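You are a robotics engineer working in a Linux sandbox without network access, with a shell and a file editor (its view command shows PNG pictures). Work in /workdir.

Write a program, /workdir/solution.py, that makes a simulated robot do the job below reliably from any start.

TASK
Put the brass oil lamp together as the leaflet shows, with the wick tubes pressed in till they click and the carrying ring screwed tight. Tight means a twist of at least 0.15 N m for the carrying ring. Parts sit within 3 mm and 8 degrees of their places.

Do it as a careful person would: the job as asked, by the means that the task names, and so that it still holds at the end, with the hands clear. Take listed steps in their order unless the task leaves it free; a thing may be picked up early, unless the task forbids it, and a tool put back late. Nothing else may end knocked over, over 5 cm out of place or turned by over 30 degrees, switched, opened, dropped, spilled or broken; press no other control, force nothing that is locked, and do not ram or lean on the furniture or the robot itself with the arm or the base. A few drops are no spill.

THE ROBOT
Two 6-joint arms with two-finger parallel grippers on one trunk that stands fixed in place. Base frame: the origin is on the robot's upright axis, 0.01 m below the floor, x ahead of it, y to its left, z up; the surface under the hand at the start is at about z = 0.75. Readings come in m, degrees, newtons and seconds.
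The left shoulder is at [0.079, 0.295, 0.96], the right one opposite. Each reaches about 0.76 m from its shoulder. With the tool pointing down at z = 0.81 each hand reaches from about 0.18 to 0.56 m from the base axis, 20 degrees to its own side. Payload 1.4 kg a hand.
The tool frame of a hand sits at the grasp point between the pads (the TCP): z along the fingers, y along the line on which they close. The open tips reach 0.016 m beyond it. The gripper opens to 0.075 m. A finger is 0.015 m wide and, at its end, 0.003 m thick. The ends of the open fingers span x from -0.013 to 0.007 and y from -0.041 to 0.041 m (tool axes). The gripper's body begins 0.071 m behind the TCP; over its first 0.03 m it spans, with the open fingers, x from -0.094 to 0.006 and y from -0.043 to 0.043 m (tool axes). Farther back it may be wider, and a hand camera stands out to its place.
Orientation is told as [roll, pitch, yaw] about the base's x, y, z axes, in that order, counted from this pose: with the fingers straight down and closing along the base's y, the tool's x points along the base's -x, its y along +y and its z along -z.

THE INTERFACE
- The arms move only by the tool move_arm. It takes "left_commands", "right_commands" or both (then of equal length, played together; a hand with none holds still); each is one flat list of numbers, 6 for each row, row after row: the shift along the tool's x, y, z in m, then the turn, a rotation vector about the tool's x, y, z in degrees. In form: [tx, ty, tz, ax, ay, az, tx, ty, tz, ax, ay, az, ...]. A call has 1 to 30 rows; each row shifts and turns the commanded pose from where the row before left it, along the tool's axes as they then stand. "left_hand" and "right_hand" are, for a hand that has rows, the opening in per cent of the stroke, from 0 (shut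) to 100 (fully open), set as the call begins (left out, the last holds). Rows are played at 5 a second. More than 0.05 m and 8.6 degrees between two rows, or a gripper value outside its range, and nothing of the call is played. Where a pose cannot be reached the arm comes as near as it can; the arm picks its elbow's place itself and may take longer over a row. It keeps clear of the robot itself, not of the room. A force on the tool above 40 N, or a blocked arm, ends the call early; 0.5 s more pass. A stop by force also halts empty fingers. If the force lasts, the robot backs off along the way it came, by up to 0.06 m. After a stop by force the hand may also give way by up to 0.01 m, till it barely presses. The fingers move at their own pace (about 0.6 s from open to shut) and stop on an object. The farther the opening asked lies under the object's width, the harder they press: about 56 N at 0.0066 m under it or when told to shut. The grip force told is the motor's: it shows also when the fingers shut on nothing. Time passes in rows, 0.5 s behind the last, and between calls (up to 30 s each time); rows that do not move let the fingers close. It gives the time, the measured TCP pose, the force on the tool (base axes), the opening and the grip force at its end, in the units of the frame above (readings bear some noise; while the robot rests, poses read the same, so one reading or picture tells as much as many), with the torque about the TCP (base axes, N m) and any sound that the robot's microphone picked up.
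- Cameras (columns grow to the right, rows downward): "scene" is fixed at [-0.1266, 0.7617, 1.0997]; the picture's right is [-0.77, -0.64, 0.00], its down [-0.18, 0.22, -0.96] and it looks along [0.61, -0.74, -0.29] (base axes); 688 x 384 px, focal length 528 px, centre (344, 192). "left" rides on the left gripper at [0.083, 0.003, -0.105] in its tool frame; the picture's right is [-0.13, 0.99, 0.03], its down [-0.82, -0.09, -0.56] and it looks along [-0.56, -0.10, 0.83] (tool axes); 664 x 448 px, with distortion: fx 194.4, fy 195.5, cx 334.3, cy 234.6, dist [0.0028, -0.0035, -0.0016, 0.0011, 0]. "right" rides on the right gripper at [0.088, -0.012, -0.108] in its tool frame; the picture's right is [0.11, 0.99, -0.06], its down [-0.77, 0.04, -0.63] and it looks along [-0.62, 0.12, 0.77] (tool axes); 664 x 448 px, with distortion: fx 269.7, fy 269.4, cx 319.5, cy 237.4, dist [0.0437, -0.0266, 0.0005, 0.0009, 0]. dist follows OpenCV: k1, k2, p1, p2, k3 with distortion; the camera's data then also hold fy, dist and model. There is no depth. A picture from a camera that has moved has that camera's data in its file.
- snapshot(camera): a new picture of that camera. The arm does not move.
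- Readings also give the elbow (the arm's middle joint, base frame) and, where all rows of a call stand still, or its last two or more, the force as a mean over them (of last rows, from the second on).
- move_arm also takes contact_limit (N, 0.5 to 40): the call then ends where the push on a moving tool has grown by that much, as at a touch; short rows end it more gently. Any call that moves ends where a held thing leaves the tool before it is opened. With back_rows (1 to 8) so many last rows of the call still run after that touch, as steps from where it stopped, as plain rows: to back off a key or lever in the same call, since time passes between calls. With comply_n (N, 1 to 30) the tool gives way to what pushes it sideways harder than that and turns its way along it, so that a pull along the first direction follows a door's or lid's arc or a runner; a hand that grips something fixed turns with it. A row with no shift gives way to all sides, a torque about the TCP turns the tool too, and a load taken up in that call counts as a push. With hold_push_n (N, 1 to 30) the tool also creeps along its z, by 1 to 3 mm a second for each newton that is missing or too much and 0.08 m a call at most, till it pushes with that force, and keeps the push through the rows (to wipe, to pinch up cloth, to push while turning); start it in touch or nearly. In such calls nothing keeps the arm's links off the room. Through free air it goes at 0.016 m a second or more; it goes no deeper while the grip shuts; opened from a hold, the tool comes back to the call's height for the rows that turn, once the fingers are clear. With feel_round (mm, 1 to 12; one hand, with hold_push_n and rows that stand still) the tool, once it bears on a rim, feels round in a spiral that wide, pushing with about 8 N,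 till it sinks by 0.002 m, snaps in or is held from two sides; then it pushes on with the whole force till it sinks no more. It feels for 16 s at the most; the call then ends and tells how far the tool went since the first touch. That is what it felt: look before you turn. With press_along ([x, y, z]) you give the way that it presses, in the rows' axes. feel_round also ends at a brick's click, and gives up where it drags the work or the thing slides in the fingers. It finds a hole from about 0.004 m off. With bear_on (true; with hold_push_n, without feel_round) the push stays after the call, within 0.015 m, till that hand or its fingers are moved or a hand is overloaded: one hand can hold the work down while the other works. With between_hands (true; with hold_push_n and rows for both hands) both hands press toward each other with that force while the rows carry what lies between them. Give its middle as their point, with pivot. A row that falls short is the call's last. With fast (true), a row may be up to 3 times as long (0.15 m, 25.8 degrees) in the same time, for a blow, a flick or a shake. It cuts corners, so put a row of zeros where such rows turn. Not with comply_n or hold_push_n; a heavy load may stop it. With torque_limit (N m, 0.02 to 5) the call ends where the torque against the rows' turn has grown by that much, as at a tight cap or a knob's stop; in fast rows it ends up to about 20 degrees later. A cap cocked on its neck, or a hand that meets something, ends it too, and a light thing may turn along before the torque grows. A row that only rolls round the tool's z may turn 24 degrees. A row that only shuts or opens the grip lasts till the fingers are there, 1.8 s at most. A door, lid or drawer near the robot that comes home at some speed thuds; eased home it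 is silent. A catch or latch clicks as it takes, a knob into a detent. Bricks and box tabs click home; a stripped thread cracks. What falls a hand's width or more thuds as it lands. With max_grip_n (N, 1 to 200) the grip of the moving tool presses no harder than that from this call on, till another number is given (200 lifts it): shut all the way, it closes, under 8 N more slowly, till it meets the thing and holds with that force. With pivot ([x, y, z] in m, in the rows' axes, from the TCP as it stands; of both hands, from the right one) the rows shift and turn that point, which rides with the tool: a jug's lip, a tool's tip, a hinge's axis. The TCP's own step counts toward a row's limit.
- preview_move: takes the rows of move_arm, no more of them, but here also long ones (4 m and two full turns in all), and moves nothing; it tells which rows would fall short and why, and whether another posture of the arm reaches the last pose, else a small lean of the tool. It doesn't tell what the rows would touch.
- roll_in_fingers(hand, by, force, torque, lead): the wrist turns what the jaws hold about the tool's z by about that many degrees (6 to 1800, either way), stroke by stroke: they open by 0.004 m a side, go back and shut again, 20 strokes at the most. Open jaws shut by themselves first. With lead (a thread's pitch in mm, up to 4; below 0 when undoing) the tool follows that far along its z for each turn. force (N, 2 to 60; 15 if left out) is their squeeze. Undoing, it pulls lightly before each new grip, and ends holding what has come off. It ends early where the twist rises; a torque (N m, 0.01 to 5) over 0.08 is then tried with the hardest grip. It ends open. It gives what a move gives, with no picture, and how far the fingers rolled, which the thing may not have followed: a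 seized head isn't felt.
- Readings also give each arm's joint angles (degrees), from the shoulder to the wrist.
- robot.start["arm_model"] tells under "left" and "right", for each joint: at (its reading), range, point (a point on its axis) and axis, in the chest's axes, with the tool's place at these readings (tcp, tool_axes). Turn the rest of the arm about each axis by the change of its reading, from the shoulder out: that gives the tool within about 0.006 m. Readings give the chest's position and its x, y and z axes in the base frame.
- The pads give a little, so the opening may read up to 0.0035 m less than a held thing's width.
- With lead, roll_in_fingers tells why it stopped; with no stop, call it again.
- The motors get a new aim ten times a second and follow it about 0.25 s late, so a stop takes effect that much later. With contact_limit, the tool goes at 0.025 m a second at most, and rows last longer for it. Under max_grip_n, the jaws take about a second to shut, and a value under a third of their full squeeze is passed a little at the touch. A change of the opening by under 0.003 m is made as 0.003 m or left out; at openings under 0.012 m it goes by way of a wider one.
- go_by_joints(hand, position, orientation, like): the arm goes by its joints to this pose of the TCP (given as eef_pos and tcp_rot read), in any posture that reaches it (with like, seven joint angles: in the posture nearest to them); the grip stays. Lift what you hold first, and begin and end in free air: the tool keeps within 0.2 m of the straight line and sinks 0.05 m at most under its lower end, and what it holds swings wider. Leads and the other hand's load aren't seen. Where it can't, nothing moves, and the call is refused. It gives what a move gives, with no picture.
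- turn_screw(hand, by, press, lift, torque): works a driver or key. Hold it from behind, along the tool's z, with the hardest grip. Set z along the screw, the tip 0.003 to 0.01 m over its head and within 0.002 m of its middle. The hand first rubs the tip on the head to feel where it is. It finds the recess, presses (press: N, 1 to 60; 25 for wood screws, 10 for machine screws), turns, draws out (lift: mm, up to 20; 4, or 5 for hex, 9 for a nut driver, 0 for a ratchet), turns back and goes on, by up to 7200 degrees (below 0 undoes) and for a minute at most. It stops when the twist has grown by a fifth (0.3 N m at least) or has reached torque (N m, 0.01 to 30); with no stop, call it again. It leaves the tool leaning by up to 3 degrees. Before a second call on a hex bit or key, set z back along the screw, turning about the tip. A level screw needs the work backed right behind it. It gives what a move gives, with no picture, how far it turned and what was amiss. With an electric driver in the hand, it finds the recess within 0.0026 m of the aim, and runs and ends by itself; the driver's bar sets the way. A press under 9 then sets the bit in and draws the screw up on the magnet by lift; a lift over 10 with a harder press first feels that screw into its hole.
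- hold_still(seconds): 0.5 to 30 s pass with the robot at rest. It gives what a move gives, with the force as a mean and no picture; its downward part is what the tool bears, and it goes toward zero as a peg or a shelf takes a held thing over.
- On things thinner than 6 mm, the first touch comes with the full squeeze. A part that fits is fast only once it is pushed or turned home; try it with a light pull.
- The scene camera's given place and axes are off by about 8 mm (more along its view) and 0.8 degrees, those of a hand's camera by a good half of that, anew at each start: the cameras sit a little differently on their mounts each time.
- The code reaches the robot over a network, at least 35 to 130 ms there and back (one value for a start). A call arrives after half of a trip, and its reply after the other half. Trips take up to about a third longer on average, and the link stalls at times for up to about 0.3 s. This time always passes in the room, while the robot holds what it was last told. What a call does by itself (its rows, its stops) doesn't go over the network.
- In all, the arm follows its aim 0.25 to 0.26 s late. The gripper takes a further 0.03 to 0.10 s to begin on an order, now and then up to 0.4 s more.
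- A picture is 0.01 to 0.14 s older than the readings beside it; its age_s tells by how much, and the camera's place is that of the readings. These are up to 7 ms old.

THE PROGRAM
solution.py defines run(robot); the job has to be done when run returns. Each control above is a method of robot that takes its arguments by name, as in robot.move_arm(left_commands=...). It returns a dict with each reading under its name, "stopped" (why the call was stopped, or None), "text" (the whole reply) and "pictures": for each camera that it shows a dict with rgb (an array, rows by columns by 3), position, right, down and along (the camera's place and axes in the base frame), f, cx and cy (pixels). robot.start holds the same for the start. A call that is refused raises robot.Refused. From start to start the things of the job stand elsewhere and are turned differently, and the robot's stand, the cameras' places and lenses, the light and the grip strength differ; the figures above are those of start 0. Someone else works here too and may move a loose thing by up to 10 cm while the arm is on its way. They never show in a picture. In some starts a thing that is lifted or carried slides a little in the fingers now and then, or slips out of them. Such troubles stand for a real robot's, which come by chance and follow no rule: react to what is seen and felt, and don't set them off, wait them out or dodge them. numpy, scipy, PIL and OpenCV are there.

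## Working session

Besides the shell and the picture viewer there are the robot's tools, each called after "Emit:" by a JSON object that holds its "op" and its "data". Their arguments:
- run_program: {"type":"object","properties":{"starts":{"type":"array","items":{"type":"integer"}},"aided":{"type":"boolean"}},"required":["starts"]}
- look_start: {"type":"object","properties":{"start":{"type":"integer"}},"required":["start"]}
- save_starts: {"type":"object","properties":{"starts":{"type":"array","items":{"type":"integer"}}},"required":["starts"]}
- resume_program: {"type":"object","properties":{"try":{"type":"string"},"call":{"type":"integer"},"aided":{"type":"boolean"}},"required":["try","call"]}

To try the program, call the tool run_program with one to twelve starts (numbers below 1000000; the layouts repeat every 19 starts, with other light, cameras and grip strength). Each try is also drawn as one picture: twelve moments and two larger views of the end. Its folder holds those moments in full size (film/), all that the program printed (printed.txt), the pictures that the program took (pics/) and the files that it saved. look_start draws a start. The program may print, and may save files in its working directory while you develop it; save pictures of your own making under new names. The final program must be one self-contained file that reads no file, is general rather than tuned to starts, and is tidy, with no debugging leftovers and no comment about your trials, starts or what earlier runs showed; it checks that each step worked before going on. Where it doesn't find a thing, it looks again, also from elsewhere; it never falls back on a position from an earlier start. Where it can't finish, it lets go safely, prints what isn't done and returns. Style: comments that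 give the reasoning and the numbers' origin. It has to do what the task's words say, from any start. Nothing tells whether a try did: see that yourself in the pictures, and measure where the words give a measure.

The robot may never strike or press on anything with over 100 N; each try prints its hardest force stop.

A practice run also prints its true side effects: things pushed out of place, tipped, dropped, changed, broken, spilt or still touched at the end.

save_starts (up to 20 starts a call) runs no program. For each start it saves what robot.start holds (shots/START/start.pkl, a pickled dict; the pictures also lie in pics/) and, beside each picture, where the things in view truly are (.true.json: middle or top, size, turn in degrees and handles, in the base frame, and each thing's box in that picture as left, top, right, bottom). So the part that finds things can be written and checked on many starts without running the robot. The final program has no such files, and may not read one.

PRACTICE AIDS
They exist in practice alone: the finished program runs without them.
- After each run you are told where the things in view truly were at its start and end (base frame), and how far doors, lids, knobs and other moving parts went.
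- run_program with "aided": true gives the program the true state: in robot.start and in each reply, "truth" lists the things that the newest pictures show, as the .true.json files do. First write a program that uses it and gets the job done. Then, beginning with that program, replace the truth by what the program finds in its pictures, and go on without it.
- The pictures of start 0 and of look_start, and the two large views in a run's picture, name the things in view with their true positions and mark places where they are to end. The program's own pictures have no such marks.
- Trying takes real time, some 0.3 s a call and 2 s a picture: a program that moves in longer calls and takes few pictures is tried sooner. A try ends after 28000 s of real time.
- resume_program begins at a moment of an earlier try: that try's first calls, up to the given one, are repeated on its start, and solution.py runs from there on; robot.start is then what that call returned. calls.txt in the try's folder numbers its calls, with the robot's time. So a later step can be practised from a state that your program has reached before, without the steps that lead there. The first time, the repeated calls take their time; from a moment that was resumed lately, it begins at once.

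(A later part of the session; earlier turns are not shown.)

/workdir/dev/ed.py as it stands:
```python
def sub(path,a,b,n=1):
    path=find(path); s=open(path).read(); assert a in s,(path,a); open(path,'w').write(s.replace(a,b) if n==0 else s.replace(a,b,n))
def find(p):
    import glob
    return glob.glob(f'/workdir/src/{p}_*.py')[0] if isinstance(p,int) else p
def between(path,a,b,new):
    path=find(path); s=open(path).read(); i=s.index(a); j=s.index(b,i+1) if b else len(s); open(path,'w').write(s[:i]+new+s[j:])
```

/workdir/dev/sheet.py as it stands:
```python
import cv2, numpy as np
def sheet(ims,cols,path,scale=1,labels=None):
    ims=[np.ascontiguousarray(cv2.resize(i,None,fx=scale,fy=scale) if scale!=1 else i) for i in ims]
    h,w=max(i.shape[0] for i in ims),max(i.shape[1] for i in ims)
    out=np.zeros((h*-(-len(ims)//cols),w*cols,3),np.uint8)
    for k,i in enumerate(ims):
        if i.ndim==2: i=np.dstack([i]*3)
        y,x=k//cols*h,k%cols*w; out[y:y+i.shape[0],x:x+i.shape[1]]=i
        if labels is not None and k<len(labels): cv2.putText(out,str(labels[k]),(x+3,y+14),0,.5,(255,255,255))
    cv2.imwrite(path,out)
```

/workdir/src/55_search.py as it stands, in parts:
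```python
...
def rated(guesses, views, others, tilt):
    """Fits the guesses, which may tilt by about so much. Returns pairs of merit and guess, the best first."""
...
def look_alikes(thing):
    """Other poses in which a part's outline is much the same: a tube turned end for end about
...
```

```bash
cd /workdir; awk '$1>=560 && $1<=790' runs/061_start121/log.txt | cut -c1-190 | head -130
```

```text
560 952s measure [-0.3 -0.4 -0.5  2.9 -1.7  0.1] lamp [-0.1 -0.1  0.3 -9.3] [0.29 0.41] [0.62 0.45]
565 959s trimmed [  0.4  -1.1   3.9 -41.8  17.3  16.3]
566 961s entered [ -0.9  -0.8  -2.3 -46.6  38.2  17.6] [-1.9  0.4  1.9]
568 961s measure [-0.2 -0.2  1.  -7.   3.9  0.3] lamp [ 0.1  0.  -0.5  5.9] [0.4  0.43] [0.64 0.47]
568 961s missed [ -0.9  -1.1  -0.8 -53.7  42.   12. ] [-1.9  0.4  1.9]
571 963s measure [-0.4 -0.3 -1.2  0.6 -4.5  0.3] lamp [-0.1 -0.6  0.7  1.7] [0.32 0.38] [0.6  0.45]
577 971s trimmed [  0.9  -0.    3.  -25.1  -7.4  -2.3]
578 973s entered [ -0.6  -0.2  -2.7 -33.8  13.2  -1.4] [-2.2  0.   2.4]
580 973s measure [ 0.4  0.4  0.8 -9.8 10.3  0.1] lamp [-0.   0.5 -0.7 -2.3] [0.36 0.44] [0.61 0.47]
580 973s missed [ -0.3  -0.3  -1.2 -43.6  23.6   1.2] [-2.2  0.   2.4]
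583 975s measure [-0.  -0.  -0.6  9.4 -2.8  0.4] lamp [-0.3 -0.5  0.4  7.6] [0.37 0.47] [0.66 0.39]
589 983s trimmed [ -1.6   0.4   1.6 -60.1  77.7   5. ]
590 985s entered [ -4.6   0.9  -7.6 -51.9 105.1   5. ] [-1.5 -0.7  1.5]
592 985s measure [-0.2 -0.1  0.8  5.3 -1.  -0.4] lamp [ 0.2  0.6 -0.5 -4.9] [0.34 0.3 ] [0.52 0.47]
593 987s lowered 0.0 [ -0.1  -0.    4.1 -21.6   4.2   2.5] [ 3.7 -2.4 -1.4] 0.0151
597 990s    seated tube 0.32 0.82 [-0.7 -0.2  1.2 -0.1]
597 990s press right 0.007671615302356702 10.0 [43. 38. 69. 59. 90. -6.]
607 1007s   arrived [ 0.1 -0.6 -0.3] [ -2.4  -4.  -25.8]
609 1010s   opening 0.0083
610 1011s   bearing [-0.1  0.7  0.2  2.9  3.1  1.7] [0.7 0.3 4.6]
611 1015s     move_arm {'heard': 'snap'}
611 1015s   pushed 14 [ 0.2  0.7 -0.1  5.6  2.9  0.5] [2.6 2.  4.2] 0.0086
613 1018s checkpoint 07 rss 464 117 cpu 129 22:31
613 1018s plan tube [0.567 0.276 0.741] 90 None
613 1018s plan tube [ 0.615 -0.015  0.74 ] 90 ('left', 8.08, (0, 0, 15.5), -38, array([ 0.377, -0.128,  0.866]), 0)
619 1030s refit tube [-0.3  0.1  0.1] [0.39 0.41]
619 1030s plan tube [ 0.614 -0.015  0.74 ] 90 ('left', 8.08, (0, 0, 15.5), -38, array([ 0.377, -0.128,  0.866]), 0)
619 1030s plan tube [ 0.475 -0.175  0.748] 0 ('right', 2.04, (0, 0, 15.5), 52, array([ 0.377, -0.128,  0.866]), 0)
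619 1030s plan tube [ 0.614 -0.015  0.74 ] 90 ('left', 9.61, (0, 0, 15.5), -38, array([ 0.475, -0.15 ,  0.733]), 0)
619 1030s plan tube [ 0.614 -0.015  0.74 ] 90 ('left', 9.61, (0, 0, 15.5), -38, array([ 0.475, -0.15 ,  0.733]), 0)
624 1048s refit tube [-0.  -0.1 -0.3] [0.39 0.39 0.48]
629 1056s   arrived [1.1 0.1 2.1] [ -0.6   2.1 -42.8]
635 1064s   arrived [-0.1  0.3  0.4] [ -0.6   2.1 -42.8]
638 1067s   closed 0.0 [ -0.6  -0.4   0.1 -21.4  -7.1 -13.1]
640 1070s SETBACK the fingers missed the tube 
640 1070s checkpoint setback1 rss 464 128 cpu 136 22:31
656 1094s    yaw font -1.0 83.2
656 1094s    seated tube 0.11 0.13 [-1.   0.3 -0.2 -0. ]
656 1094s    seated tube 0.25 0.11 [-0.6  0.1 -0.9  0.1]
656 1094s hunt ['tube'] [ 0.6144 -0.0146]
671 1117s    densest 1.57
683 1135s     guesses [ 0.587 -0.034  0.741] t90 0.65 t90 0.64 t91~ 0.58 t90~ 0.56 t89 0.46 t89 0.43 c90 0.39 t87~ 0.38
683 1135s found tube [ 0.588 -0.028  0.74 ] 0.65 z -0.5
683 1135s plan tube [0.567 0.276 0.741] 90 None
683 1135s plan tube [ 0.588 -0.028  0.74 ] 90 ('left', 5.57, (0, 0, 15.5), -38, array([ 0.375, -0.128,  0.866]), 0)
689 1145s refit tube [0.  0.  0.5] [0.46 0.4 ]
689 1145s plan tube [ 0.588 -0.028  0.74 ] 91 ('left', 5.46, (0, 0, 15.5), -39, array([ 0.375, -0.128,  0.866]), 0)
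694 1158s refit tube [-0.1  0.1 -0.4] [0.46 0.4  0.59]
698 1163s   arrived [-1.  -0.7  0. ] [ -0.5   2.8 -43.5]
700 1166s   closed 0.0151 [ -0.2  -1.7  -0.6 -34.3  -1.5 -14.3]
701 1167s   lifted [ 1.  1. 39.]
704 1178s mass 0.02658980240745361
709 1184s measure [  0.8   0.4   1.5   2.  -25.3   0.4] lamp [  0.2  -1.1   1.2 -11.9] [0.3  0.47] [0.6  0.62]
712 1187s measure [-1.2 -0.2  1.1  0.7 11.3  0.4] lamp [-0.1 -0.1 -0.5 -1.5] [0.35 0.13] [0.64 0.62]
718 1195s trimmed [ -0.2  -0.8   3.6 -12.6  14.3   6.2]
719 1197s entered [ 0.4  1.2 -4.4  4.4 16.2  8.3] [-0.2  0.6  1.4]
721 1197s measure [-0.1 -0.3  1.4  4.9 -2.1 -0.4] lamp [  0.4   0.5  -0.7 -10.9] [0.4 0. ] [0.69 0.66]
722 1200s entered [ 1.5  0.6 -3.3 11.3  9.2 21.1] [-0.9  2.5  2.9]
724 1200s measure [ 0.2  0.1  0.8 -5.7 20.4  0. ] lamp [ 0.6  0.6 -0.7 15. ] [0.45 0.08] [0.74 0.65]
724 1200s missed [ 0.2  0.3 -1.8  5.6 29.7  6. ] [-0.9  2.5  2.9]
727 1203s measure [ -0.6  -0.1   0.2   3.2 -11.3  -0.3] lamp [-1.4 -0.6  0.8  6.3] [0.4  0.04] [0.69 0.66]
731 1210s trimmed [  0.4  -0.3   3.2 -20.9   6.8  -2.3]
732 1212s entered [  1.    1.1  -1.3 -12.8   5.8  -0.5] [-0.4  1.3  1.2]
734 1212s measure [-0.4 -0.2  0.5  0.4  9.2 -0.7] lamp [  1.2   0.6  -0.3 -16.6] [0.46 0.01] [0.73 0.65]
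734 1212s missed [  0.4   0.1  -0.5 -12.3  15.1  15.4] [-0.4  1.3  1.2]
737 1214s measure [-0.9 -0.5 -1.5  6.9 12.1 -0.3] lamp [-0.4 -0.   0.6  3.8] [0.41 0.07] [0.72 0.62]
743 1223s trimmed [ 1.1 -0.4  4.4 -1.5 21.8  3.7]
744 1225s entered [ 0.4  0.3 -3.1 10.2 26.7  3.5] [-1.7  1.9  2.6]
746 1225s measure [ 0.5  0.3  1.  -6.5  6.5 -0.1] lamp [ 0.6  0.2 -0.8  1.3] [0.4  0.01] [0.7  0.69]
746 1225s missed [ 0.2  0.5 -1.3  3.6 33.2  2. ] [-1.7  1.9  2.6]
749 1228s measure [ 0.7  0.3 -1.  -4.6 -2.7 -0.2] lamp [-0.9 -0.5  1.  18. ] [0.39 0.07] [0.73 0.61]
755 1236s trimmed [  0.2  -0.5   5.5 -33.1  15.2 -19.1]
756 1238s entered [ -0.5   0.5   0.1 -22.6  18.9 -19.8] [0.1 1.7 1.1]
758 1238s measure [-0.1 -0.   0.   4.  -6.2  0.1] lamp [ 0.1  0.  -0.2 -8.9] [0.41 0.07] [0.73 0.65]
758 1238s missed [ -0.1   0.4   0.3 -18.4  12.9 -10.9] [0.1 1.7 1.1]
761 1241s measure [ 0.2  0.1 -1.2  0.8 -8.4  0.6] lamp [ 0.1  0.2 -0.3 -0.4] [0.32 0.11] [0.57 0.61]
767 1250s trimmed [ -0.2  -1.    7.2 -22.   12.8  -2.4]
768 1252s entered [-0.9  0.3 -1.2 -7.1 18.9 -2.5] [-0.9  2.6 -0.5]
770 1252s measure [ 0.3  0.1  1.4  0.2 -0.5 -0.3] lamp [ 0.   0.  -0.1 -4.7] [0.41 0.08] [0.72 0.63]
770 1252s missed [-0.3  0.3  0.3 -6.9 18.4  1.8] [-0.9  2.6 -0.5]
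773 1254s measure [ 0.   0.1  0.5 -0.4 -7.9 -0. ] lamp [ 0.4  0.4 -0.1 -0.3] [0.35 0.03] [0.66 0.63]
777 1260s trimmed [  1.   -0.9   3.3 -12.6   0.1   3.5]
778 1262s entered [ 0.4 -0.7 -2.2 -3.9  0.2  3.9] [-0.9  2.2  1.4]
780 1262s measure [-0.3 -0.   0.4  1.3 10.1 -0.2] lamp [-0.6 -1.  -0.2  6.8] [0.44 0.06] [0.76 0.65]
781 1265s entered [ 1.9  0.4 -2.1 -0.5 -0.5 -1.4] [-1.9  3.4  2.4]
783 1265s measure [-0.  -0.2  0.5  4.4 -1.4 -0.8] lamp [-0.  -0.2 -0.2 27.3] [0.42 0.07] [0.76 0.67]
783 1265s missed [  0.3   0.6  -1.4   3.9  -1.9 -29.4] [-1.9  3.4  2.4]
786 1268s measure [-0.   0.1  0.3 -2.5  3.2 -0.1] lamp [ 0.1  0.6  0.9 17. ] [0.39 0.  ] [0.74 0.63]
789 1274s trimmed [  0.2   0.7   3.4  -6.3   3.8 -15.1]
790 1276s entered [  0.3   1.2  -1.8   1.8   5.3 -14.7] [-1.3  2.9  1.3]
```

```bash
cd /workdir; cat src/72_mounting.py
```

```text
# ---------------------------------------------------------------- mounting

STACK = {"foot": 27.2, "baluster": 45, "dish": 19.5, "ball": 21.5, "font": 37.1, "lid": 21.5, "arm": 17.8}
# How deep (mm) a tube's plug goes into its spout, a cap over the wick, and a shield's tang into the arm.
PLUG, COLLAR_TOP, WICK, TANG, HUB_BOTTOM = 9.5, 19.4, 12.8, 13, 24.3
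# The ring's thread: its pitch and the length that takes hold (m). The twist to end with (N m, beyond
# that of free turning) is the task's 0.15 and four times the noise of the reading.
PITCH, THREAD, TIGHT = 0.00125, 0.0095, 0.25
CLICKS = {"snap", "click"}


def held_freedom(arm, slide):
    """A held part can slide and turn between the pads, and a round hub can roll."""
    turn, play = slide / max(0.025, arm.held.shape.radius), np.zeros((7, 7))
    play[:6, :6] = np.kron(np.eye(2), arm.tool[:3, :3]) * (slide, 0.5 * MM, slide, 0.015, turn, 0.015)
    play[3:6, 6] = arm.held.T[:3, 2] * turn * (arm.held.kind in ("font", "arm"))
    return play


class Mounting(Handling):
    """Brings held parts to their seats on the lamp, and makes them fast."""

    def __init__(self, rig):
        super().__init__(rig)
        self.main = None           # the arm that will turn the ring
        self.unconfirmed = set()   # parts that have not yet been seen in their seats
        self.unfastened = None     # a tube or the ring that is in its seat but not yet fast

    def seat(self, thing, goal):
        thing.T = goal @ pose(Z * THREAD * self.scale * (thing.kind == "ring"))
        self.lamp.append(thing)
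        self.unconfirmed.add(thing)
        self.unfastened = thing if thing.kind in ("tube", "ring") else None

    def mounted(self, *kinds):
        return [part for part in self.lamp if part.kind in kinds]

    def site(self, kind):
        """Where the next part of this kind goes on the lamp as it now stands."""
        mm = MM * self.scale
        if kind == "tube":
            seats, rise = self.part("font").T @ spin(Z, compass(4)) @ pose((SPOUT * mm, 0, (SPOUT_TOP - PLUG) * mm)), PLUG
        elif kind == "cap":
            seats, rise = np.array([tube.T for tube in self.mounted("tube")]) @ pose(Z * COLLAR_TOP * mm), WICK
        elif kind == "shield":
            seats = self.part("arm").T @ spin(Z, compass(2)) @ pose((ARM_END * mm, 0, (ARM_END_TOP - TANG) * mm))
            seats, rise = seats @ spin(Z, np.pi / 2), TANG
        else:
            return self.on_rod(kind)
        seats = np.array([T for T in seats if all(norm((T - part.T)[:3, 3]) > 0.02 for part in self.mounted(kind))])
        goals = (seats[:, None] @ spin(Z, compass(FOLD.get(kind, 24)))).reshape(-1, 4, 4)
        # Far seats come first, while nothing stands in the near ones; a fallen shield can only get to the near one.
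        return Site(goals, (goals[:, 0, 3].max() - goals[:, 0, 3]) / (0.015 if kind == "shield" else 0.04), rise * mm)

    def on_rod(self, kind):
        mm, foot = MM * self.scale, self.part("foot")
        seat, mouth = sum(STACK.get(part.kind, 0) for part in self.lamp), HUB_BOTTOM * (kind == "arm")
        across = azimuth(foot.T[:3, 3] - self.main.root) + np.pi / 2
        turns, costs, arm = compass(24), 0, None
        if kind == "font":
            turns = across + np.pi / 4 + compass(4)
        elif kind == "arm":
            turns = azimuth(self.part("font").T[:3, 0]) + np.pi / 4
            turns = across + wrap(turns - across, np.pi / 2) + compass(2)
        elif kind == "ring":   # best so that the first stroke, made before letting go, is a long one
            turns, costs = across - rad(35) + turns, 3 * (np.arange(24) % 12 > 0)
            fallen = any(part.kind == "ring" and part.T[2, 2] < 0.9 for part in self.parts)
            arm = None if fallen else self.main   # a fallen one is just put on, and then taken anew
        goals = foot.T @ pose(Z * (seat - mouth) * mm) @ spin(Z, turns - azimuth(foot.T[:3, 0]))
        return Site(goals, costs, (ROD_TOP - seat) * mm, mouth * mm, (ROD_TOP - seat + mouth) * mm, arm)

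    def watch(self, arm, point, lowest):
        """Brings the other hand's camera to where it will see a point once this hand has come down
        to it, and is clear of this arm all the way to its lowest posture."""
        hiders = [(part.body, part.T) for part in self.lamp if part.body.depth(apply(inv(part.T), point)) < -3 * MM]
        for drop in (0, 0.016):
            tool = shifted(arm.tool, -drop * Z)
            hiders += hand_solids(tool, arm.opening) + [(CAMERA, tool)]
        hiders.append((arm.held.body, shifted(arm.held.T, -0.008 * Z)))
        space = self.space(self.rig.other(arm), other=np.linspace(arm.q, lowest, 4))
        views = [self.look(arm)]
        if not any(self.face(space, point, distance, views, hiders, (50, 100)) for distance in (0.19, 0.26)):
            raise Failed("no place to watch from")

    def lamp_freedom(self, focus):
        """The lamp may seem shifted a little, and what is on the rod may have turned about it."""
        play = freedom(0.0015, 0.001)
        play[:6, 5] = 0.02 * np.r_[np.cross(Z, focus - self.lamp[0].T[:3, 3]), Z]
        return play

    def measure(self, arm, start, focus):
        """Fits the held part and the lamp in both hands' pictures."""
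        views = [self.look(a) for a in (arm, self.rig.other(arm))]
        dump((views, arm, self.lamp, self.parts, focus, start), 'm_%s' % arm.held.kind)
        before = arm.held.T, self.lamp[0].T   #dev
        lamp = self.fit_held(arm, views, start, focus)
        held = self.held_outlines   #dev
        log('measure', (step_between(before[0], arm.held.T) / MM).round(1), 'lamp', (step_between(before[1], self.lamp[0].T) / MM).round(1)[[0, 1, 2, 5]],
            np.round([likeness([o]) for o in held], 2), np.round([distinctness(held), distinctness(lamp)], 2))
        show([o.view for o in held], [arm.held] + self.lamp, centre=focus, half=.033)
        del self.held_outlines   #dev
        if self.lamp[0] in self.doubted or distinctness(lamp) < 0.2:
            raise Failed("the lamp is not where it was")

    def fit_held(self, arm, views, start, focus):
        """Returns the outlines of the lamp."""
        thing = arm.held
        for sought in (False, True):
            groups = [([thing], held_freedom(arm, start)), (self.lamp, self.lamp_freedom(focus))]
            (held, _), (lamp, _) = fit(views, groups, self.parts, max(0.002, 1.5 * start), focus)
            if sought or min(likeness([outline]) for outline in held) > (0.5 if start > MM else 0.15):
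                thing.in_hand = inv(arm.tool) @ thing.T
                self.held_outlines = held   #dev
                return lamp
            self.seek_in_hand(arm, held)
            start = MM

    def seek_in_hand(self, arm, outlines):
        """Finds a held part that has slid or turned farther between the pads than a fit can follow.
        A slide along one camera's line of sight shows in the other only, so both count alike."""
        thing, views = arm.held, [outline.view for outline in outlines]
        others = [part for part in self.parts if part is not thing]

        def tried(T):
            guess = Thing(thing.kind, T, thing.scale)
            found = fit(views, [([guess], held_freedom(arm, 0.002))], others, 0.003)[0][0]
            wick = thing.kind == "tube" and whiteness(views, guess.at(0, 0, 30.5))
            match = np.mean([likeness([outline]) + 1.5 / (len(outline.support) + 5) for outline in found])   # 0.3 if hidden
            far = 3 * norm(guess.middle - thing.middle) + 0.25 * norm(step_between(thing.T, guess.T)[3:])
            return match + 0.15 * wick - far, guess.T

        steps = grid(np.linspace(-0.012, 0.012, 13), [0], np.linspace(-0.012, 0.012, 13), np.linspace(-0.6, 0.6, 13))
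        poses = arm.tool @ pose(steps[:, :3] + 0.01 * Z) @ spin(Y, steps[:, 3]) @ pose(-0.01 * Z) @ thing.in_hand
        cores = apply(poses @ inv(thing.T), thing.core)
        merit = sum(brassiness(view, cores) - 0.5 * brassiness(view, apply(poses, picked(thing.shape.layer(6 * MM), 80)))
                    for view in views)
        guesses = list(shifted(thing.T, np.outer([-9, -6, -3, 3, 6, 9], MM * unit(thing.middle - views[0].place))))
        for _ in range(10):
            guesses.append(poses[merit.argmax()])
            merit[norm(cores - cores[merit.argmax()], axis=2).max(1) < 0.004] = -9
        (old, near), (new, far) = tried(thing.T), max(map(tried, guesses), key=lambda pair: pair[0])
        if new > old + 0.07: log('  sought in hand', round(old, 2), round(new, 2), (step_between(thing.T, far) / MM).round())   #dev
        thing.T = far if new > old + 0.07 else near

    def insert(self, arm, goal):
        """Brings the held part into that goal of its site, or as far down the rod as the hand can go with it."""
        thing, site = arm.held, self.site(arm.held.kind)
        rise, mouth = site.rise, site.mouth

        def at(height):
            return self.site(thing.kind).goals[goal] @ pose(Z * height)

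        self.park(self.rig.other(arm))
        above = at(rise + 0.02) @ inv(thing.in_hand)
        self.reach(arm, above)
        arm.weigh(above)
        log('mass', thing.mass)
        entry = apply(at(rise), Z * mouth)
        drop = THREAD - 0.002 if thing.kind == "ring" else max(0, site.rod - headroom(thing.in_hand))
        self.watch(arm, entry, arm.joints_for(at(drop) @ inv(thing.in_hand)))
        self.measure(arm, 0.002, entry + 0.01 * Z)
        for attempt in range(7):
            arm.glide(at(rise + 0.004) @ inv(thing.in_hand), 0.005)
            self.measure(arm, 0.001, entry)
            # Repeated misses mean that the pictures mislead; the aim then wanders round by the golden angle.
            aim = apply(at(rise), Z * mouth) + (attempt > 1) * (0.5 + 0.1 * attempt) * MM * heading(2.4 * attempt)
            # The last bit is left to the shoulder alone, so that no other joint slips.
            point = apply(thing.in_hand, Z * mouth)
            way = arm.jacobian(arm.q, point)[:3, 1]
            arm.trim(point, aim + 0.003 * way / way[2], 0.4 * MM, tries=6)
            log('trimmed', (step_between(at(rise), thing.T) / MM).round(1))
            for _ in range(2):   # on the rim, it seems to be up to 3 mm deep; in doubt, a second push tells
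                arm.follow(arm.q + np.outer(np.linspace(0, 0.012, 6)[1:] / -way[2], np.eye(6)[1]))
                log('entered', (step_between(at(rise), thing.T) / MM).round(1), arm.force)
                self.measure(arm, 0.001, entry)
                depth = at(rise)[2, 3] - thing.T[2, 3]
                if not 0.0015 < depth < 0.004:
                    break
            if depth >= 0.004:
                break
            log('missed', (step_between(at(rise), thing.T) / MM).round(1), arm.force)
        else:
            raise Failed(f"the {thing.kind} does not go in")
        drops = max(drop, site.rod - headroom(thing.in_hand)) + np.arange(0, rise / 4, 0.004)
        drop = next((drop for drop in drops if arm.line(at(drop) @ inv(thing.in_hand)) is not None), drops[0])
        for height in np.linspace(rise - 0.009, drop, 2 + int(rise / 0.04))[1:]:
            arm.glide(at(height) @ inv(thing.in_hand), 0.008)
            log('lowered', round(height, 4), (step_between(at(height), thing.T) / MM).round(1), arm.force, arm.opening)
            if thing.T[2, 3] > at(height)[2, 3] + 0.015:
                raise Failed(f"the {thing.kind} has jammed")
        arm.held = None
        self.seat(thing, at(0))

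    def press(self, tube):
        """Presses a tube home from above, the fingertips on its collar to both sides of the stem."""
        tips = np.array([0.0038, 0, 0.0165])   # where leaning tips bear; a push off the middle wedges the tube
        toward, lean = grid(compass(24), rad(np.arange(0, 31, 5))).T
        tools = hand_pose(tube.at(0, 0, COLLAR_TOP), toward, lean) @ pose(-tips)
        costs = []
        for arm in self.arms:
            # The soft wrist should bear as little of the push as can be.
            levers = arm.jacobian(np.nan_to_num(arm.inverse(tools)), tips)[:, 2, 3:]
            costs.append(comfort(self.space(arm, [tube], other=PARK), tools, (norm(levers, axis=1) / 0.03) ** 2,
                                 0.02, shifted(tools, 0.03 * Z), tools @ pose(-0.03 * Z), 40))
        k, n = np.unravel_index(np.argmin(costs), np.shape(costs))
        arm, tool = self.arms[k], tools[n]
        log('press', arm.name, np.min(costs), deg(lean[n]), deg(arm.joints_for(tool)).round())
        self.park(self.rig.other(arm))
        self.reach(arm, shifted(tool, 0.03 * Z), 0.02)
        self.arrive(arm, shifted(tool, 0.0055 * Z), tips[2])   # till it clicks, it stands 2 mm proud
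        arm.close(10, 0.0075)
        log('  opening', arm.opening)
        if arm.opening > 0.012:
            raise Failed("the fingers have closed on the tube's collar")
        arm.glide(shifted(tool, -0.002 * Z), 0.003)
        log('  bearing', (step_between(tool, arm.tool) / MM).round(1), arm.force)
        for force in (14, 22, 30, 38):
            arm.push(tips, -force * Z)
            log('  pushed', force, (step_between(tool, arm.tool) / MM).round(1), arm.force, arm.opening)
            if self.rig.heard & CLICKS:
                self.unfastened = None
                return self.release(arm, 0.03)
        raise Failed("the tube does not click")

    def screw(self, ring):
        """Turns the ring down by half turns, with a new grip for each. The seat is soft (0.006 N m
        a degree), so once the twist rises, small steps bring it to just what is wanted."""
        arm, hold, seat = self.main, HOLDS["ring"][0], self.lamp[0].at(0, 0, sum(STACK.values()))
        line = azimuth(seat - arm.root)

        def hand(turn, height):
            place = seat + (height + hold.spot[2] * MM * self.scale) * Z
            return hand_pose(place, line + turn, rad(hold.lean)) @ pose(MM * (X * hold.aside - Z * hold.depth))

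        def swivel(tool, angle, **options):
            turns = np.linspace(0, angle, int(abs(angle) / rad(8)) + 2)[1:]
            return arm.follow(arm.joints_for(turned(tool, np.outer(turns, Z), seat)), 2, **options)

        self.park(self.rig.other(arm))
        height, idle, twists, step = ring.T[2, 3] - seat[2], [], [], np.pi
        if arm.opening > 0.012:
            tool = hand(wrap(azimuth(ring.T[:3, 0]) - line, np.pi), height)
            self.reach(arm, tool @ pose(-0.04 * Z), opening_for(hold))
            self.arrive(arm, tool, 0)
            arm.close(hold.squeeze)
        for _ in range(150):
            turn = wrap(azimuth(-arm.tool[:3, 0]) - line)
            ring.T = pose(seat + height * Z) @ spin(Z, line + turn)
            if len(twists) > 1 and min(twists[-2:]) > TIGHT:
                self.unfastened = None
                return self.release(arm)
            if turn < -rad(86):
                height = max(0, height - PITCH / 2)
                arm.follow([arm.q], 1, opening=0.05)
                swivel(hand(turn, height), rad(178))
                arm.close(hold.squeeze)
                log('  regrip', arm.opening, (step_between(hand(turn + np.pi, height), arm.tool) / MM).round(1))
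                if abs(arm.opening / MM - hold.width) > 3:
                    raise Failed("the fingers missed the ring")
                continue
            # Aiming 2 mm too low presses it on lightly, so that the thread takes.
            tool = hand(turn, height - 0.002) if idle else shifted(arm.tool, -0.002 * Z)
            if swivel(tool, -min(step, turn + np.pi / 2), torque_limit=0.2 if step == np.pi else 3 * TIGHT):
                step = rad(6)
            elif step == np.pi:
                idle.append(arm.twist)
            else:
                twists.append(arm.twist - np.median(idle or [0]))
            log('  stroke', round(deg(turn)), round(height / MM, 1), arm.twist, arm.force)
        raise Failed("the ring does not get tight")
```

```bash
cd /workdir/dev; PYTHONPATH=. python - <<'E'
from ed import *
sub(70,'XXX','''        if twins := look_alikes(thing):   # such a part may have turned over, or spun as it was let go
            pairs = rated([copy.copy(thing)] + twins, views, [part for part in self.parts if part is not thing], 0.05)
            best = max(pairs, key=lambda pair: pair[0] - 0.03 * (pair[1] in twins), default=(0, None))[1]
            if best in twins:
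                log('FLIPPED')
                thing.T = best.T
''')
E
cd ..
awk '$1>=400 && $1<=560' runs/061_start121/log.txt | cut -c1-170 | grep -v "trimmed\|arrived" | tail -50;  awk '$1>=790 && $1<=1130' runs/061_start121/log.txt | cut -c1-170 | grep -v "trimmed\|entered\|missed\|measure"; ls runs/061_start121 | grep "show_0[4-9]" | tr '\n' ' '; ls runs/061_start121 | grep cf_
```

```text
438 762s checkpoint 05 rss 464 117 cpu 106 22:25
438 762s plan tube [0.328 0.104 0.74 ] 90 ('right', 3.01, (0, 0, 15.5), 86, array([ 0.442, -0.079,  0.866]), 0)
438 762s plan tube [0.567 0.276 0.741] 90 None
438 762s plan tube [0.364 0.276 0.741] 90 ('left', 0.7, (0, 0, 15.5), 78, array([ 0.442, -0.079,  0.866]), 0)
438 762s plan tube [ 0.615 -0.015  0.74 ] 90 ('left', 7.26, (0, 0, 15.5), -42, array([ 0.442, -0.079,  0.866]), 0)
446 782s refit tube [ 0.7 -0.  -0.7] [0.47 0.5 ]
446 782s plan tube [0.365 0.276 0.74 ] 90 ('left', 0.69, (0, 0, 15.5), 78, array([ 0.442, -0.079,  0.866]), 0)
449 788s refit tube [-0.5  0.2  0.3] [0.49 0.51 0.4 ]
454 795s   closed 0.0151 [ 0.7  1.1  0.9 -2.6 -5.2  1. ]
455 797s   lifted [-2. -0. 39.]
458 811s mass 0.025319674148333117
463 816s measure [ 0.   1.2  0.2  9.   5.7 -0.7] lamp [-0.   0.6  0.2 -2.7] [0.66 0.52] [0.75 0.64]
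466 818s measure [ 0.1  0.3 -0.  -0.9 -2.8 -0.2] lamp [ 0.2  0.7 -0.3 -6.1] [0.68 0.44] [0.71 0.65]
473 828s entered [ -0.1  -0.2  -0.4 -19.4 -13.  -25. ] [-2.   1.5  3.4]
475 828s measure [-0.7 -0.7 -0.2  4.1 -7.2  0.7] lamp [ 1.1  0.8 -0.5 -9.8] [0.5 0.3] [0.55 0.62]
475 828s missed [ -1.8  -1.1  -0.1 -15.3 -20.  -14.6] [-2.   1.5  3.4]
478 830s measure [-0.6 -0.4 -0.9 -0.  -3.5  1.3] lamp [-0.2  0.2  0.4 -0.8] [0.54 0.33] [0.6  0.66]
482 836s entered [-0.7 -0.1 -4.9  0.7 -6.   1.8] [-2.1  1.8  1.3]
484 836s measure [ 0.2  0.1  0.9 -4.9  5.8 -0. ] lamp [-0.4 -0.  -0.3 -1.7] [0.47 0.26] [0.56 0.63]
485 838s entered [-1.3 -0.  -8.1 -0.1  5.7  2.6] [-0.7  0.3  0.9]
487 838s measure [  0.5  -0.1   0.1 -21.4  -2.5  -0.2] lamp [-0.3 -0.3 -0.1  5.1] [0.51 0.35] [0.59 0.62]
488 840s lowered 0.0 [ 1.2  1.   2.4 -9.4 -0.9  0.7] [-1.1 -0.1 -2.6] 0.0151
492 843s    seated tube 0.64 0.88 [-0.   0.9  1.8 -0.1]
492 843s press right 0.0068769517682345195 10.0 [31. 39. 68. 59. 90. -3.]
502 862s   opening 0.0076
503 863s   bearing [-0.5 -0.3  0.9 10.6  5.7 -4. ] [0.4 0.3 3.3]
504 867s     move_arm {'heard': 'snap'}
504 867s   pushed 14 [-0.3 -0.8  0.6 10.1  5.1 -5.4] [ 0.3 -0.6  2.8] 0.0076
506 870s checkpoint 06 rss 464 117 cpu 116 22:27
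506 870s plan tube [0.328 0.104 0.74 ] 90 ('left', 4.01, (0, 0, 15.5), -66, array([ 0.394, -0.008,  0.865]), 0)
506 870s plan tube [0.567 0.276 0.741] 90 None
506 870s plan tube [ 0.615 -0.015  0.74 ] 90 ('left', 7.22, (0, 0, 15.5), -42, array([ 0.394, -0.008,  0.865]), 0)
514 888s refit tube [-0.   0.1  0.3] [0.51 0.49]
514 888s plan tube [0.328 0.104 0.741] 90 ('left', 4.01, (0, 0, 15.5), -66, array([ 0.394, -0.008,  0.865]), 0)
517 895s refit tube [-0.  -0.1 -0. ] [0.49 0.47 0.49]
522 902s   closed 0.0151 [ -0.2  -0.3   0.4 -12.7   4.3  -0.7]
523 904s   lifted [ 0.  0. 38.]
526 917s mass 0.022054658601992336
531 924s measure [ 0.   0.3  0.7  3.1 -4.   0.6] lamp [-1.  -1.4  1.5 55.6] [0.39 0.5 ] [0.68 0.5 ]
534 927s measure [-0.   0.2 -0.1  0.4 -0.3 -0.5] lamp [ 0.2 -0.8  0.4  6.6] [0.3  0.42] [0.59 0.57]
541 937s entered [ -2.2   0.3  -2.7 -57.   49.8  -2.2] [-2.1  1.   2.5]
543 937s measure [-0.2 -0.5  0.4  8.3 -1.8  0.5] lamp [ 0.2  1.1 -0.7  9.2] [0.34 0.41] [0.64 0.55]
544 939s entered [ -2.9  -1.4  -4.3 -62.7  71.1  -5.9] [-0.2  2.   2.6]
546 939s measure [  0.4   0.7   0.5 -16.7   9.7  -0.1] lamp [ 0.   0.1 -0.2 24.2] [0.39 0.37] [0.59 0.57]
546 939s missed [ -1.1  -0.9  -3.6 -80.4  79.8 -30.5] [-0.2  2.   2.6]
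549 942s measure [-0.1 -0.3 -1.3 10.5 -1.6  0.5] lamp [  0.2  -0.4   1.1 -10.4] [0.25 0.41] [0.57 0.44]
555 950s entered [ -0.6   0.3  -1.5 -49.5  29.1  18.5] [-1.5 -0.4  2.6]
557 950s measure [-0.3 -0.3  0.5  5.4 -3.2  0.4] lamp [ 0.2  0.5 -0.6 -1.4] [0.31 0.37] [0.57 0.49]
557 950s missed [ -1.1  -0.5  -0.4 -44.1  25.9  20.2] [-1.5 -0.4  2.6]
560 952s measure [-0.3 -0.4 -0.5  2.9 -1.7  0.1] lamp [-0.1 -0.1  0.3 -9.3] [0.29 0.41] [0.62 0.45]
792 1276s RETRY the tube does not go in
811 1311s    yaw font 1.0 85.9
816 1328s mass 0.026565442127749157
892 1411s RETRY the tube does not go in
911 1446s    yaw font 1.0 88.8
916 1463s mass 0.026444826589697896
995 1547s RETRY the tube does not go in
997 1552s SETBACK the tube is not put in 
997 1552s checkpoint setback2 rss 464 118 cpu 206 22:43
1001 1559s put back 0 inf
1021 1597s    yaw font 1.0 94.1
1021 1597s plan tube [0.567 0.276 0.741] 90 None
1021 1597s plan tube [ 0.587 -0.029  0.74 ] 91 ('left', 6.82, (0, 0, 15.5), -39, array([ 0.386, -0.128,  0.867]), 0)
1027 1610s refit tube [-0.9 -4.7 -0.1] [0.4 0.6]
1027 1610s plan tube [ 0.586 -0.034  0.74 ] 90 ('left', 6.68, (0, 0, 15.5), -38, array([ 0.386, -0.128,  0.867]), 0)
1032 1623s refit tube [-0.4 -0.3 -0. ] [0.46 0.59 0.61]
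1036 1628s   arrived [1.1 0.4 1.2] [ -0.7   1.9 -41.4]
1038 1631s   closed 0.0148 [  0.9   0.2   1.2 -31.8  -6.3  -6.8]
1039 1633s   lifted [-0.  0. 39.]
1042 1644s mass 0.0303086820725
1072 1677s lowered 0.0 [ 3.   0.6  3.6 -2.7 -6.6  0.8] [ 0.6 -3.8 -1.1] 0.0148
1076 1680s    seated tube 0.33 0.61 [ 1.8 -0.3  1.  -0. ]
1076 1680s press right 0.007175743041618395 10.0 [29. 21. 95. 50. 90. -5.]
1086 1702s   arrived [-1.9  0.5 -0.5] [ -3.4  -0.1 -25.8]
1088 1704s   opening 0.0076
1089 1706s   bearing [-1.3 -1.3  0.4 -0.6  1.  -4.6] [-0.4 -1.   2.2]
1090 1710s   pushed 14 [-2.3 -1.8  0.1 -5.9  4.3 -4.6] [-0.4 -0.2  3.8] 0.0076
1091 1714s     move_arm {'heard': 'snap'}
1091 1714s   pushed 22 [-2.4 -2.1 -0.6 -6.3  3.7 -3.7] [-1.6  0.2  0.7] 0.0076
1093 1716s checkpoint 08 rss 464 118 cpu 216 22:46
1101 1730s refit tube [ 0.2 -0.2 -0.1] [0.46 0.54]
1101 1730s plan tube [0.567 0.276 0.74 ] 90 None
1101 1730s plan tube [0.475 0.375 0.748] 0 ('left', 1.84, (0, 0, 15.5), 52, array([ 0.322, -0.071,  0.866]), 0)
1101 1730s plan tube [0.567 0.276 0.74 ] 90 ('left', 5.89, (0, 0, 15.5), 98, array([0.384, 0.375, 0.74 ]), 90)
1104 1739s refit tube [ 0.2 -0.3 -0.1] [0.46 0.53 0.6 ]
1110 1747s   arrived [-0.1  0.4  1.6] [ -4.6  -3.7 -39.8]
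1112 1750s   closed 0.0148 [-0.4  1.2  0.2 31.  -1.2 -1.6]
1113 1752s   lifted [-1.  0. 40.]
1124 1771s refit tube [ 1.4 -4.7 -0.1] [0.6  0.39]
1124 1771s plan tube [0.403 0.37  0.74 ] 90 ('left', 0.83, (0, 0, 15.5), 74, array([ 0.322, -0.071,  0.866]), 0)
1127 1778s refit tube [ 0.1 -0.1 -0.1] [0.63 0.38 0.42]
1130 1783s   arrived [-0.2 -0.3  0.5] [ -1.1  -0.9 -41.8]
show_0402_font.png show_0405_font.png show_0421_font.png show_0424_font.png show_0431_font.png show_0446_tube.png show_0449_tube.png show_0463_tube.png show_0466_tube.png show_0475_tube.png show_0478_tube.png show_0484_tube.png show_0487_tube.png show_0514_tube.png show_0517_tube.png show_0531_tube.png show_0534_tube.png show_0543_tube.png show_0546_tube.png show_0549_tube.png show_0557_tube.png show_0560_tube.png show_0568_tube.png show_0571_tube.png show_0580_tube.png show_0583_tube.png show_0592_tube.png show_0619_tube.png show_0624_tube.png show_0689_tube.png show_0694_tube.png show_0709_tube.png show_0712_tube.png show_0721_tube.png show_0724_tube.png show_0727_tube.png show_0734_tube.png show_0737_tube.png show_0746_tube.png show_0749_tube.png show_0758_tube.png show_0761_tube.png show_0770_tube.png show_0773_tube.png show_0780_tube.png show_0783_tube.png show_0786_tube.png show_0792_tube.png show_0821_tube.png show_0824_tube.png show_0833_tube.png show_0836_tube.png show_0845_tube.png show_0848_tube.png show_0857_tube.png show_0860_tube.png show_0863_tube.png show_0866_tube.png show_0875_tube.png show_0878_tube.png show_0882_tube.png show_0885_tube.png show_0892_tube.png show_0921_tube.png show_0924_tube.png show_0930_tube.png show_0933_tube.png show_0938_tube.png show_0941_tube.png show_0949_tube.png show_0952_tube.png show_0961_tube.png show_0964_tube.png show_0967_tube.png show_0971_tube.png show_0974_tube.png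 show_0983_tube.png show_0986_tube.png show_0995_tube.png d_1379_cf_cap.pkl
d_1478_cf_cap.pkl
```

```bash
cd /workdir/dev; grep -n "def examine" -A12 ../src/70_handling.py; python - <<'E'
import cv2
from sheet import sheet
sheet([cv2.imread(f'/workdir/runs/061_start121/show_{n:04d}_tube.png') for n in (466,531,546,592,709,724,836,995)],2,'/workdir/tmp/sheet.png')
E
```

```text
49:    def examine(self, thing):
50-        views = self.close_ups(thing.middle, viewing_distance(thing.shape.radius), 2, thing)
51-        if twins := look_alikes(thing):   # such a part may have turned over, or spun as it was let go
52-            pairs = rated([copy.copy(thing)] + twins, views, [part for part in self.parts if part is not thing], 0.05)
53-            best = max(pairs, key=lambda pair: pair[0] - 0.03 * (pair[1] in twins), default=(0, None))[1]
54-            if best in twins:
55-                log('FLIPPED')
56-                thing.T = best.T
57-        self.refit(thing, views)
58-        return views
59-
60-    def arrive(self, arm, tool, depth):
61-        """Brings the open fingers round something, to within a millimetre or two."""
```

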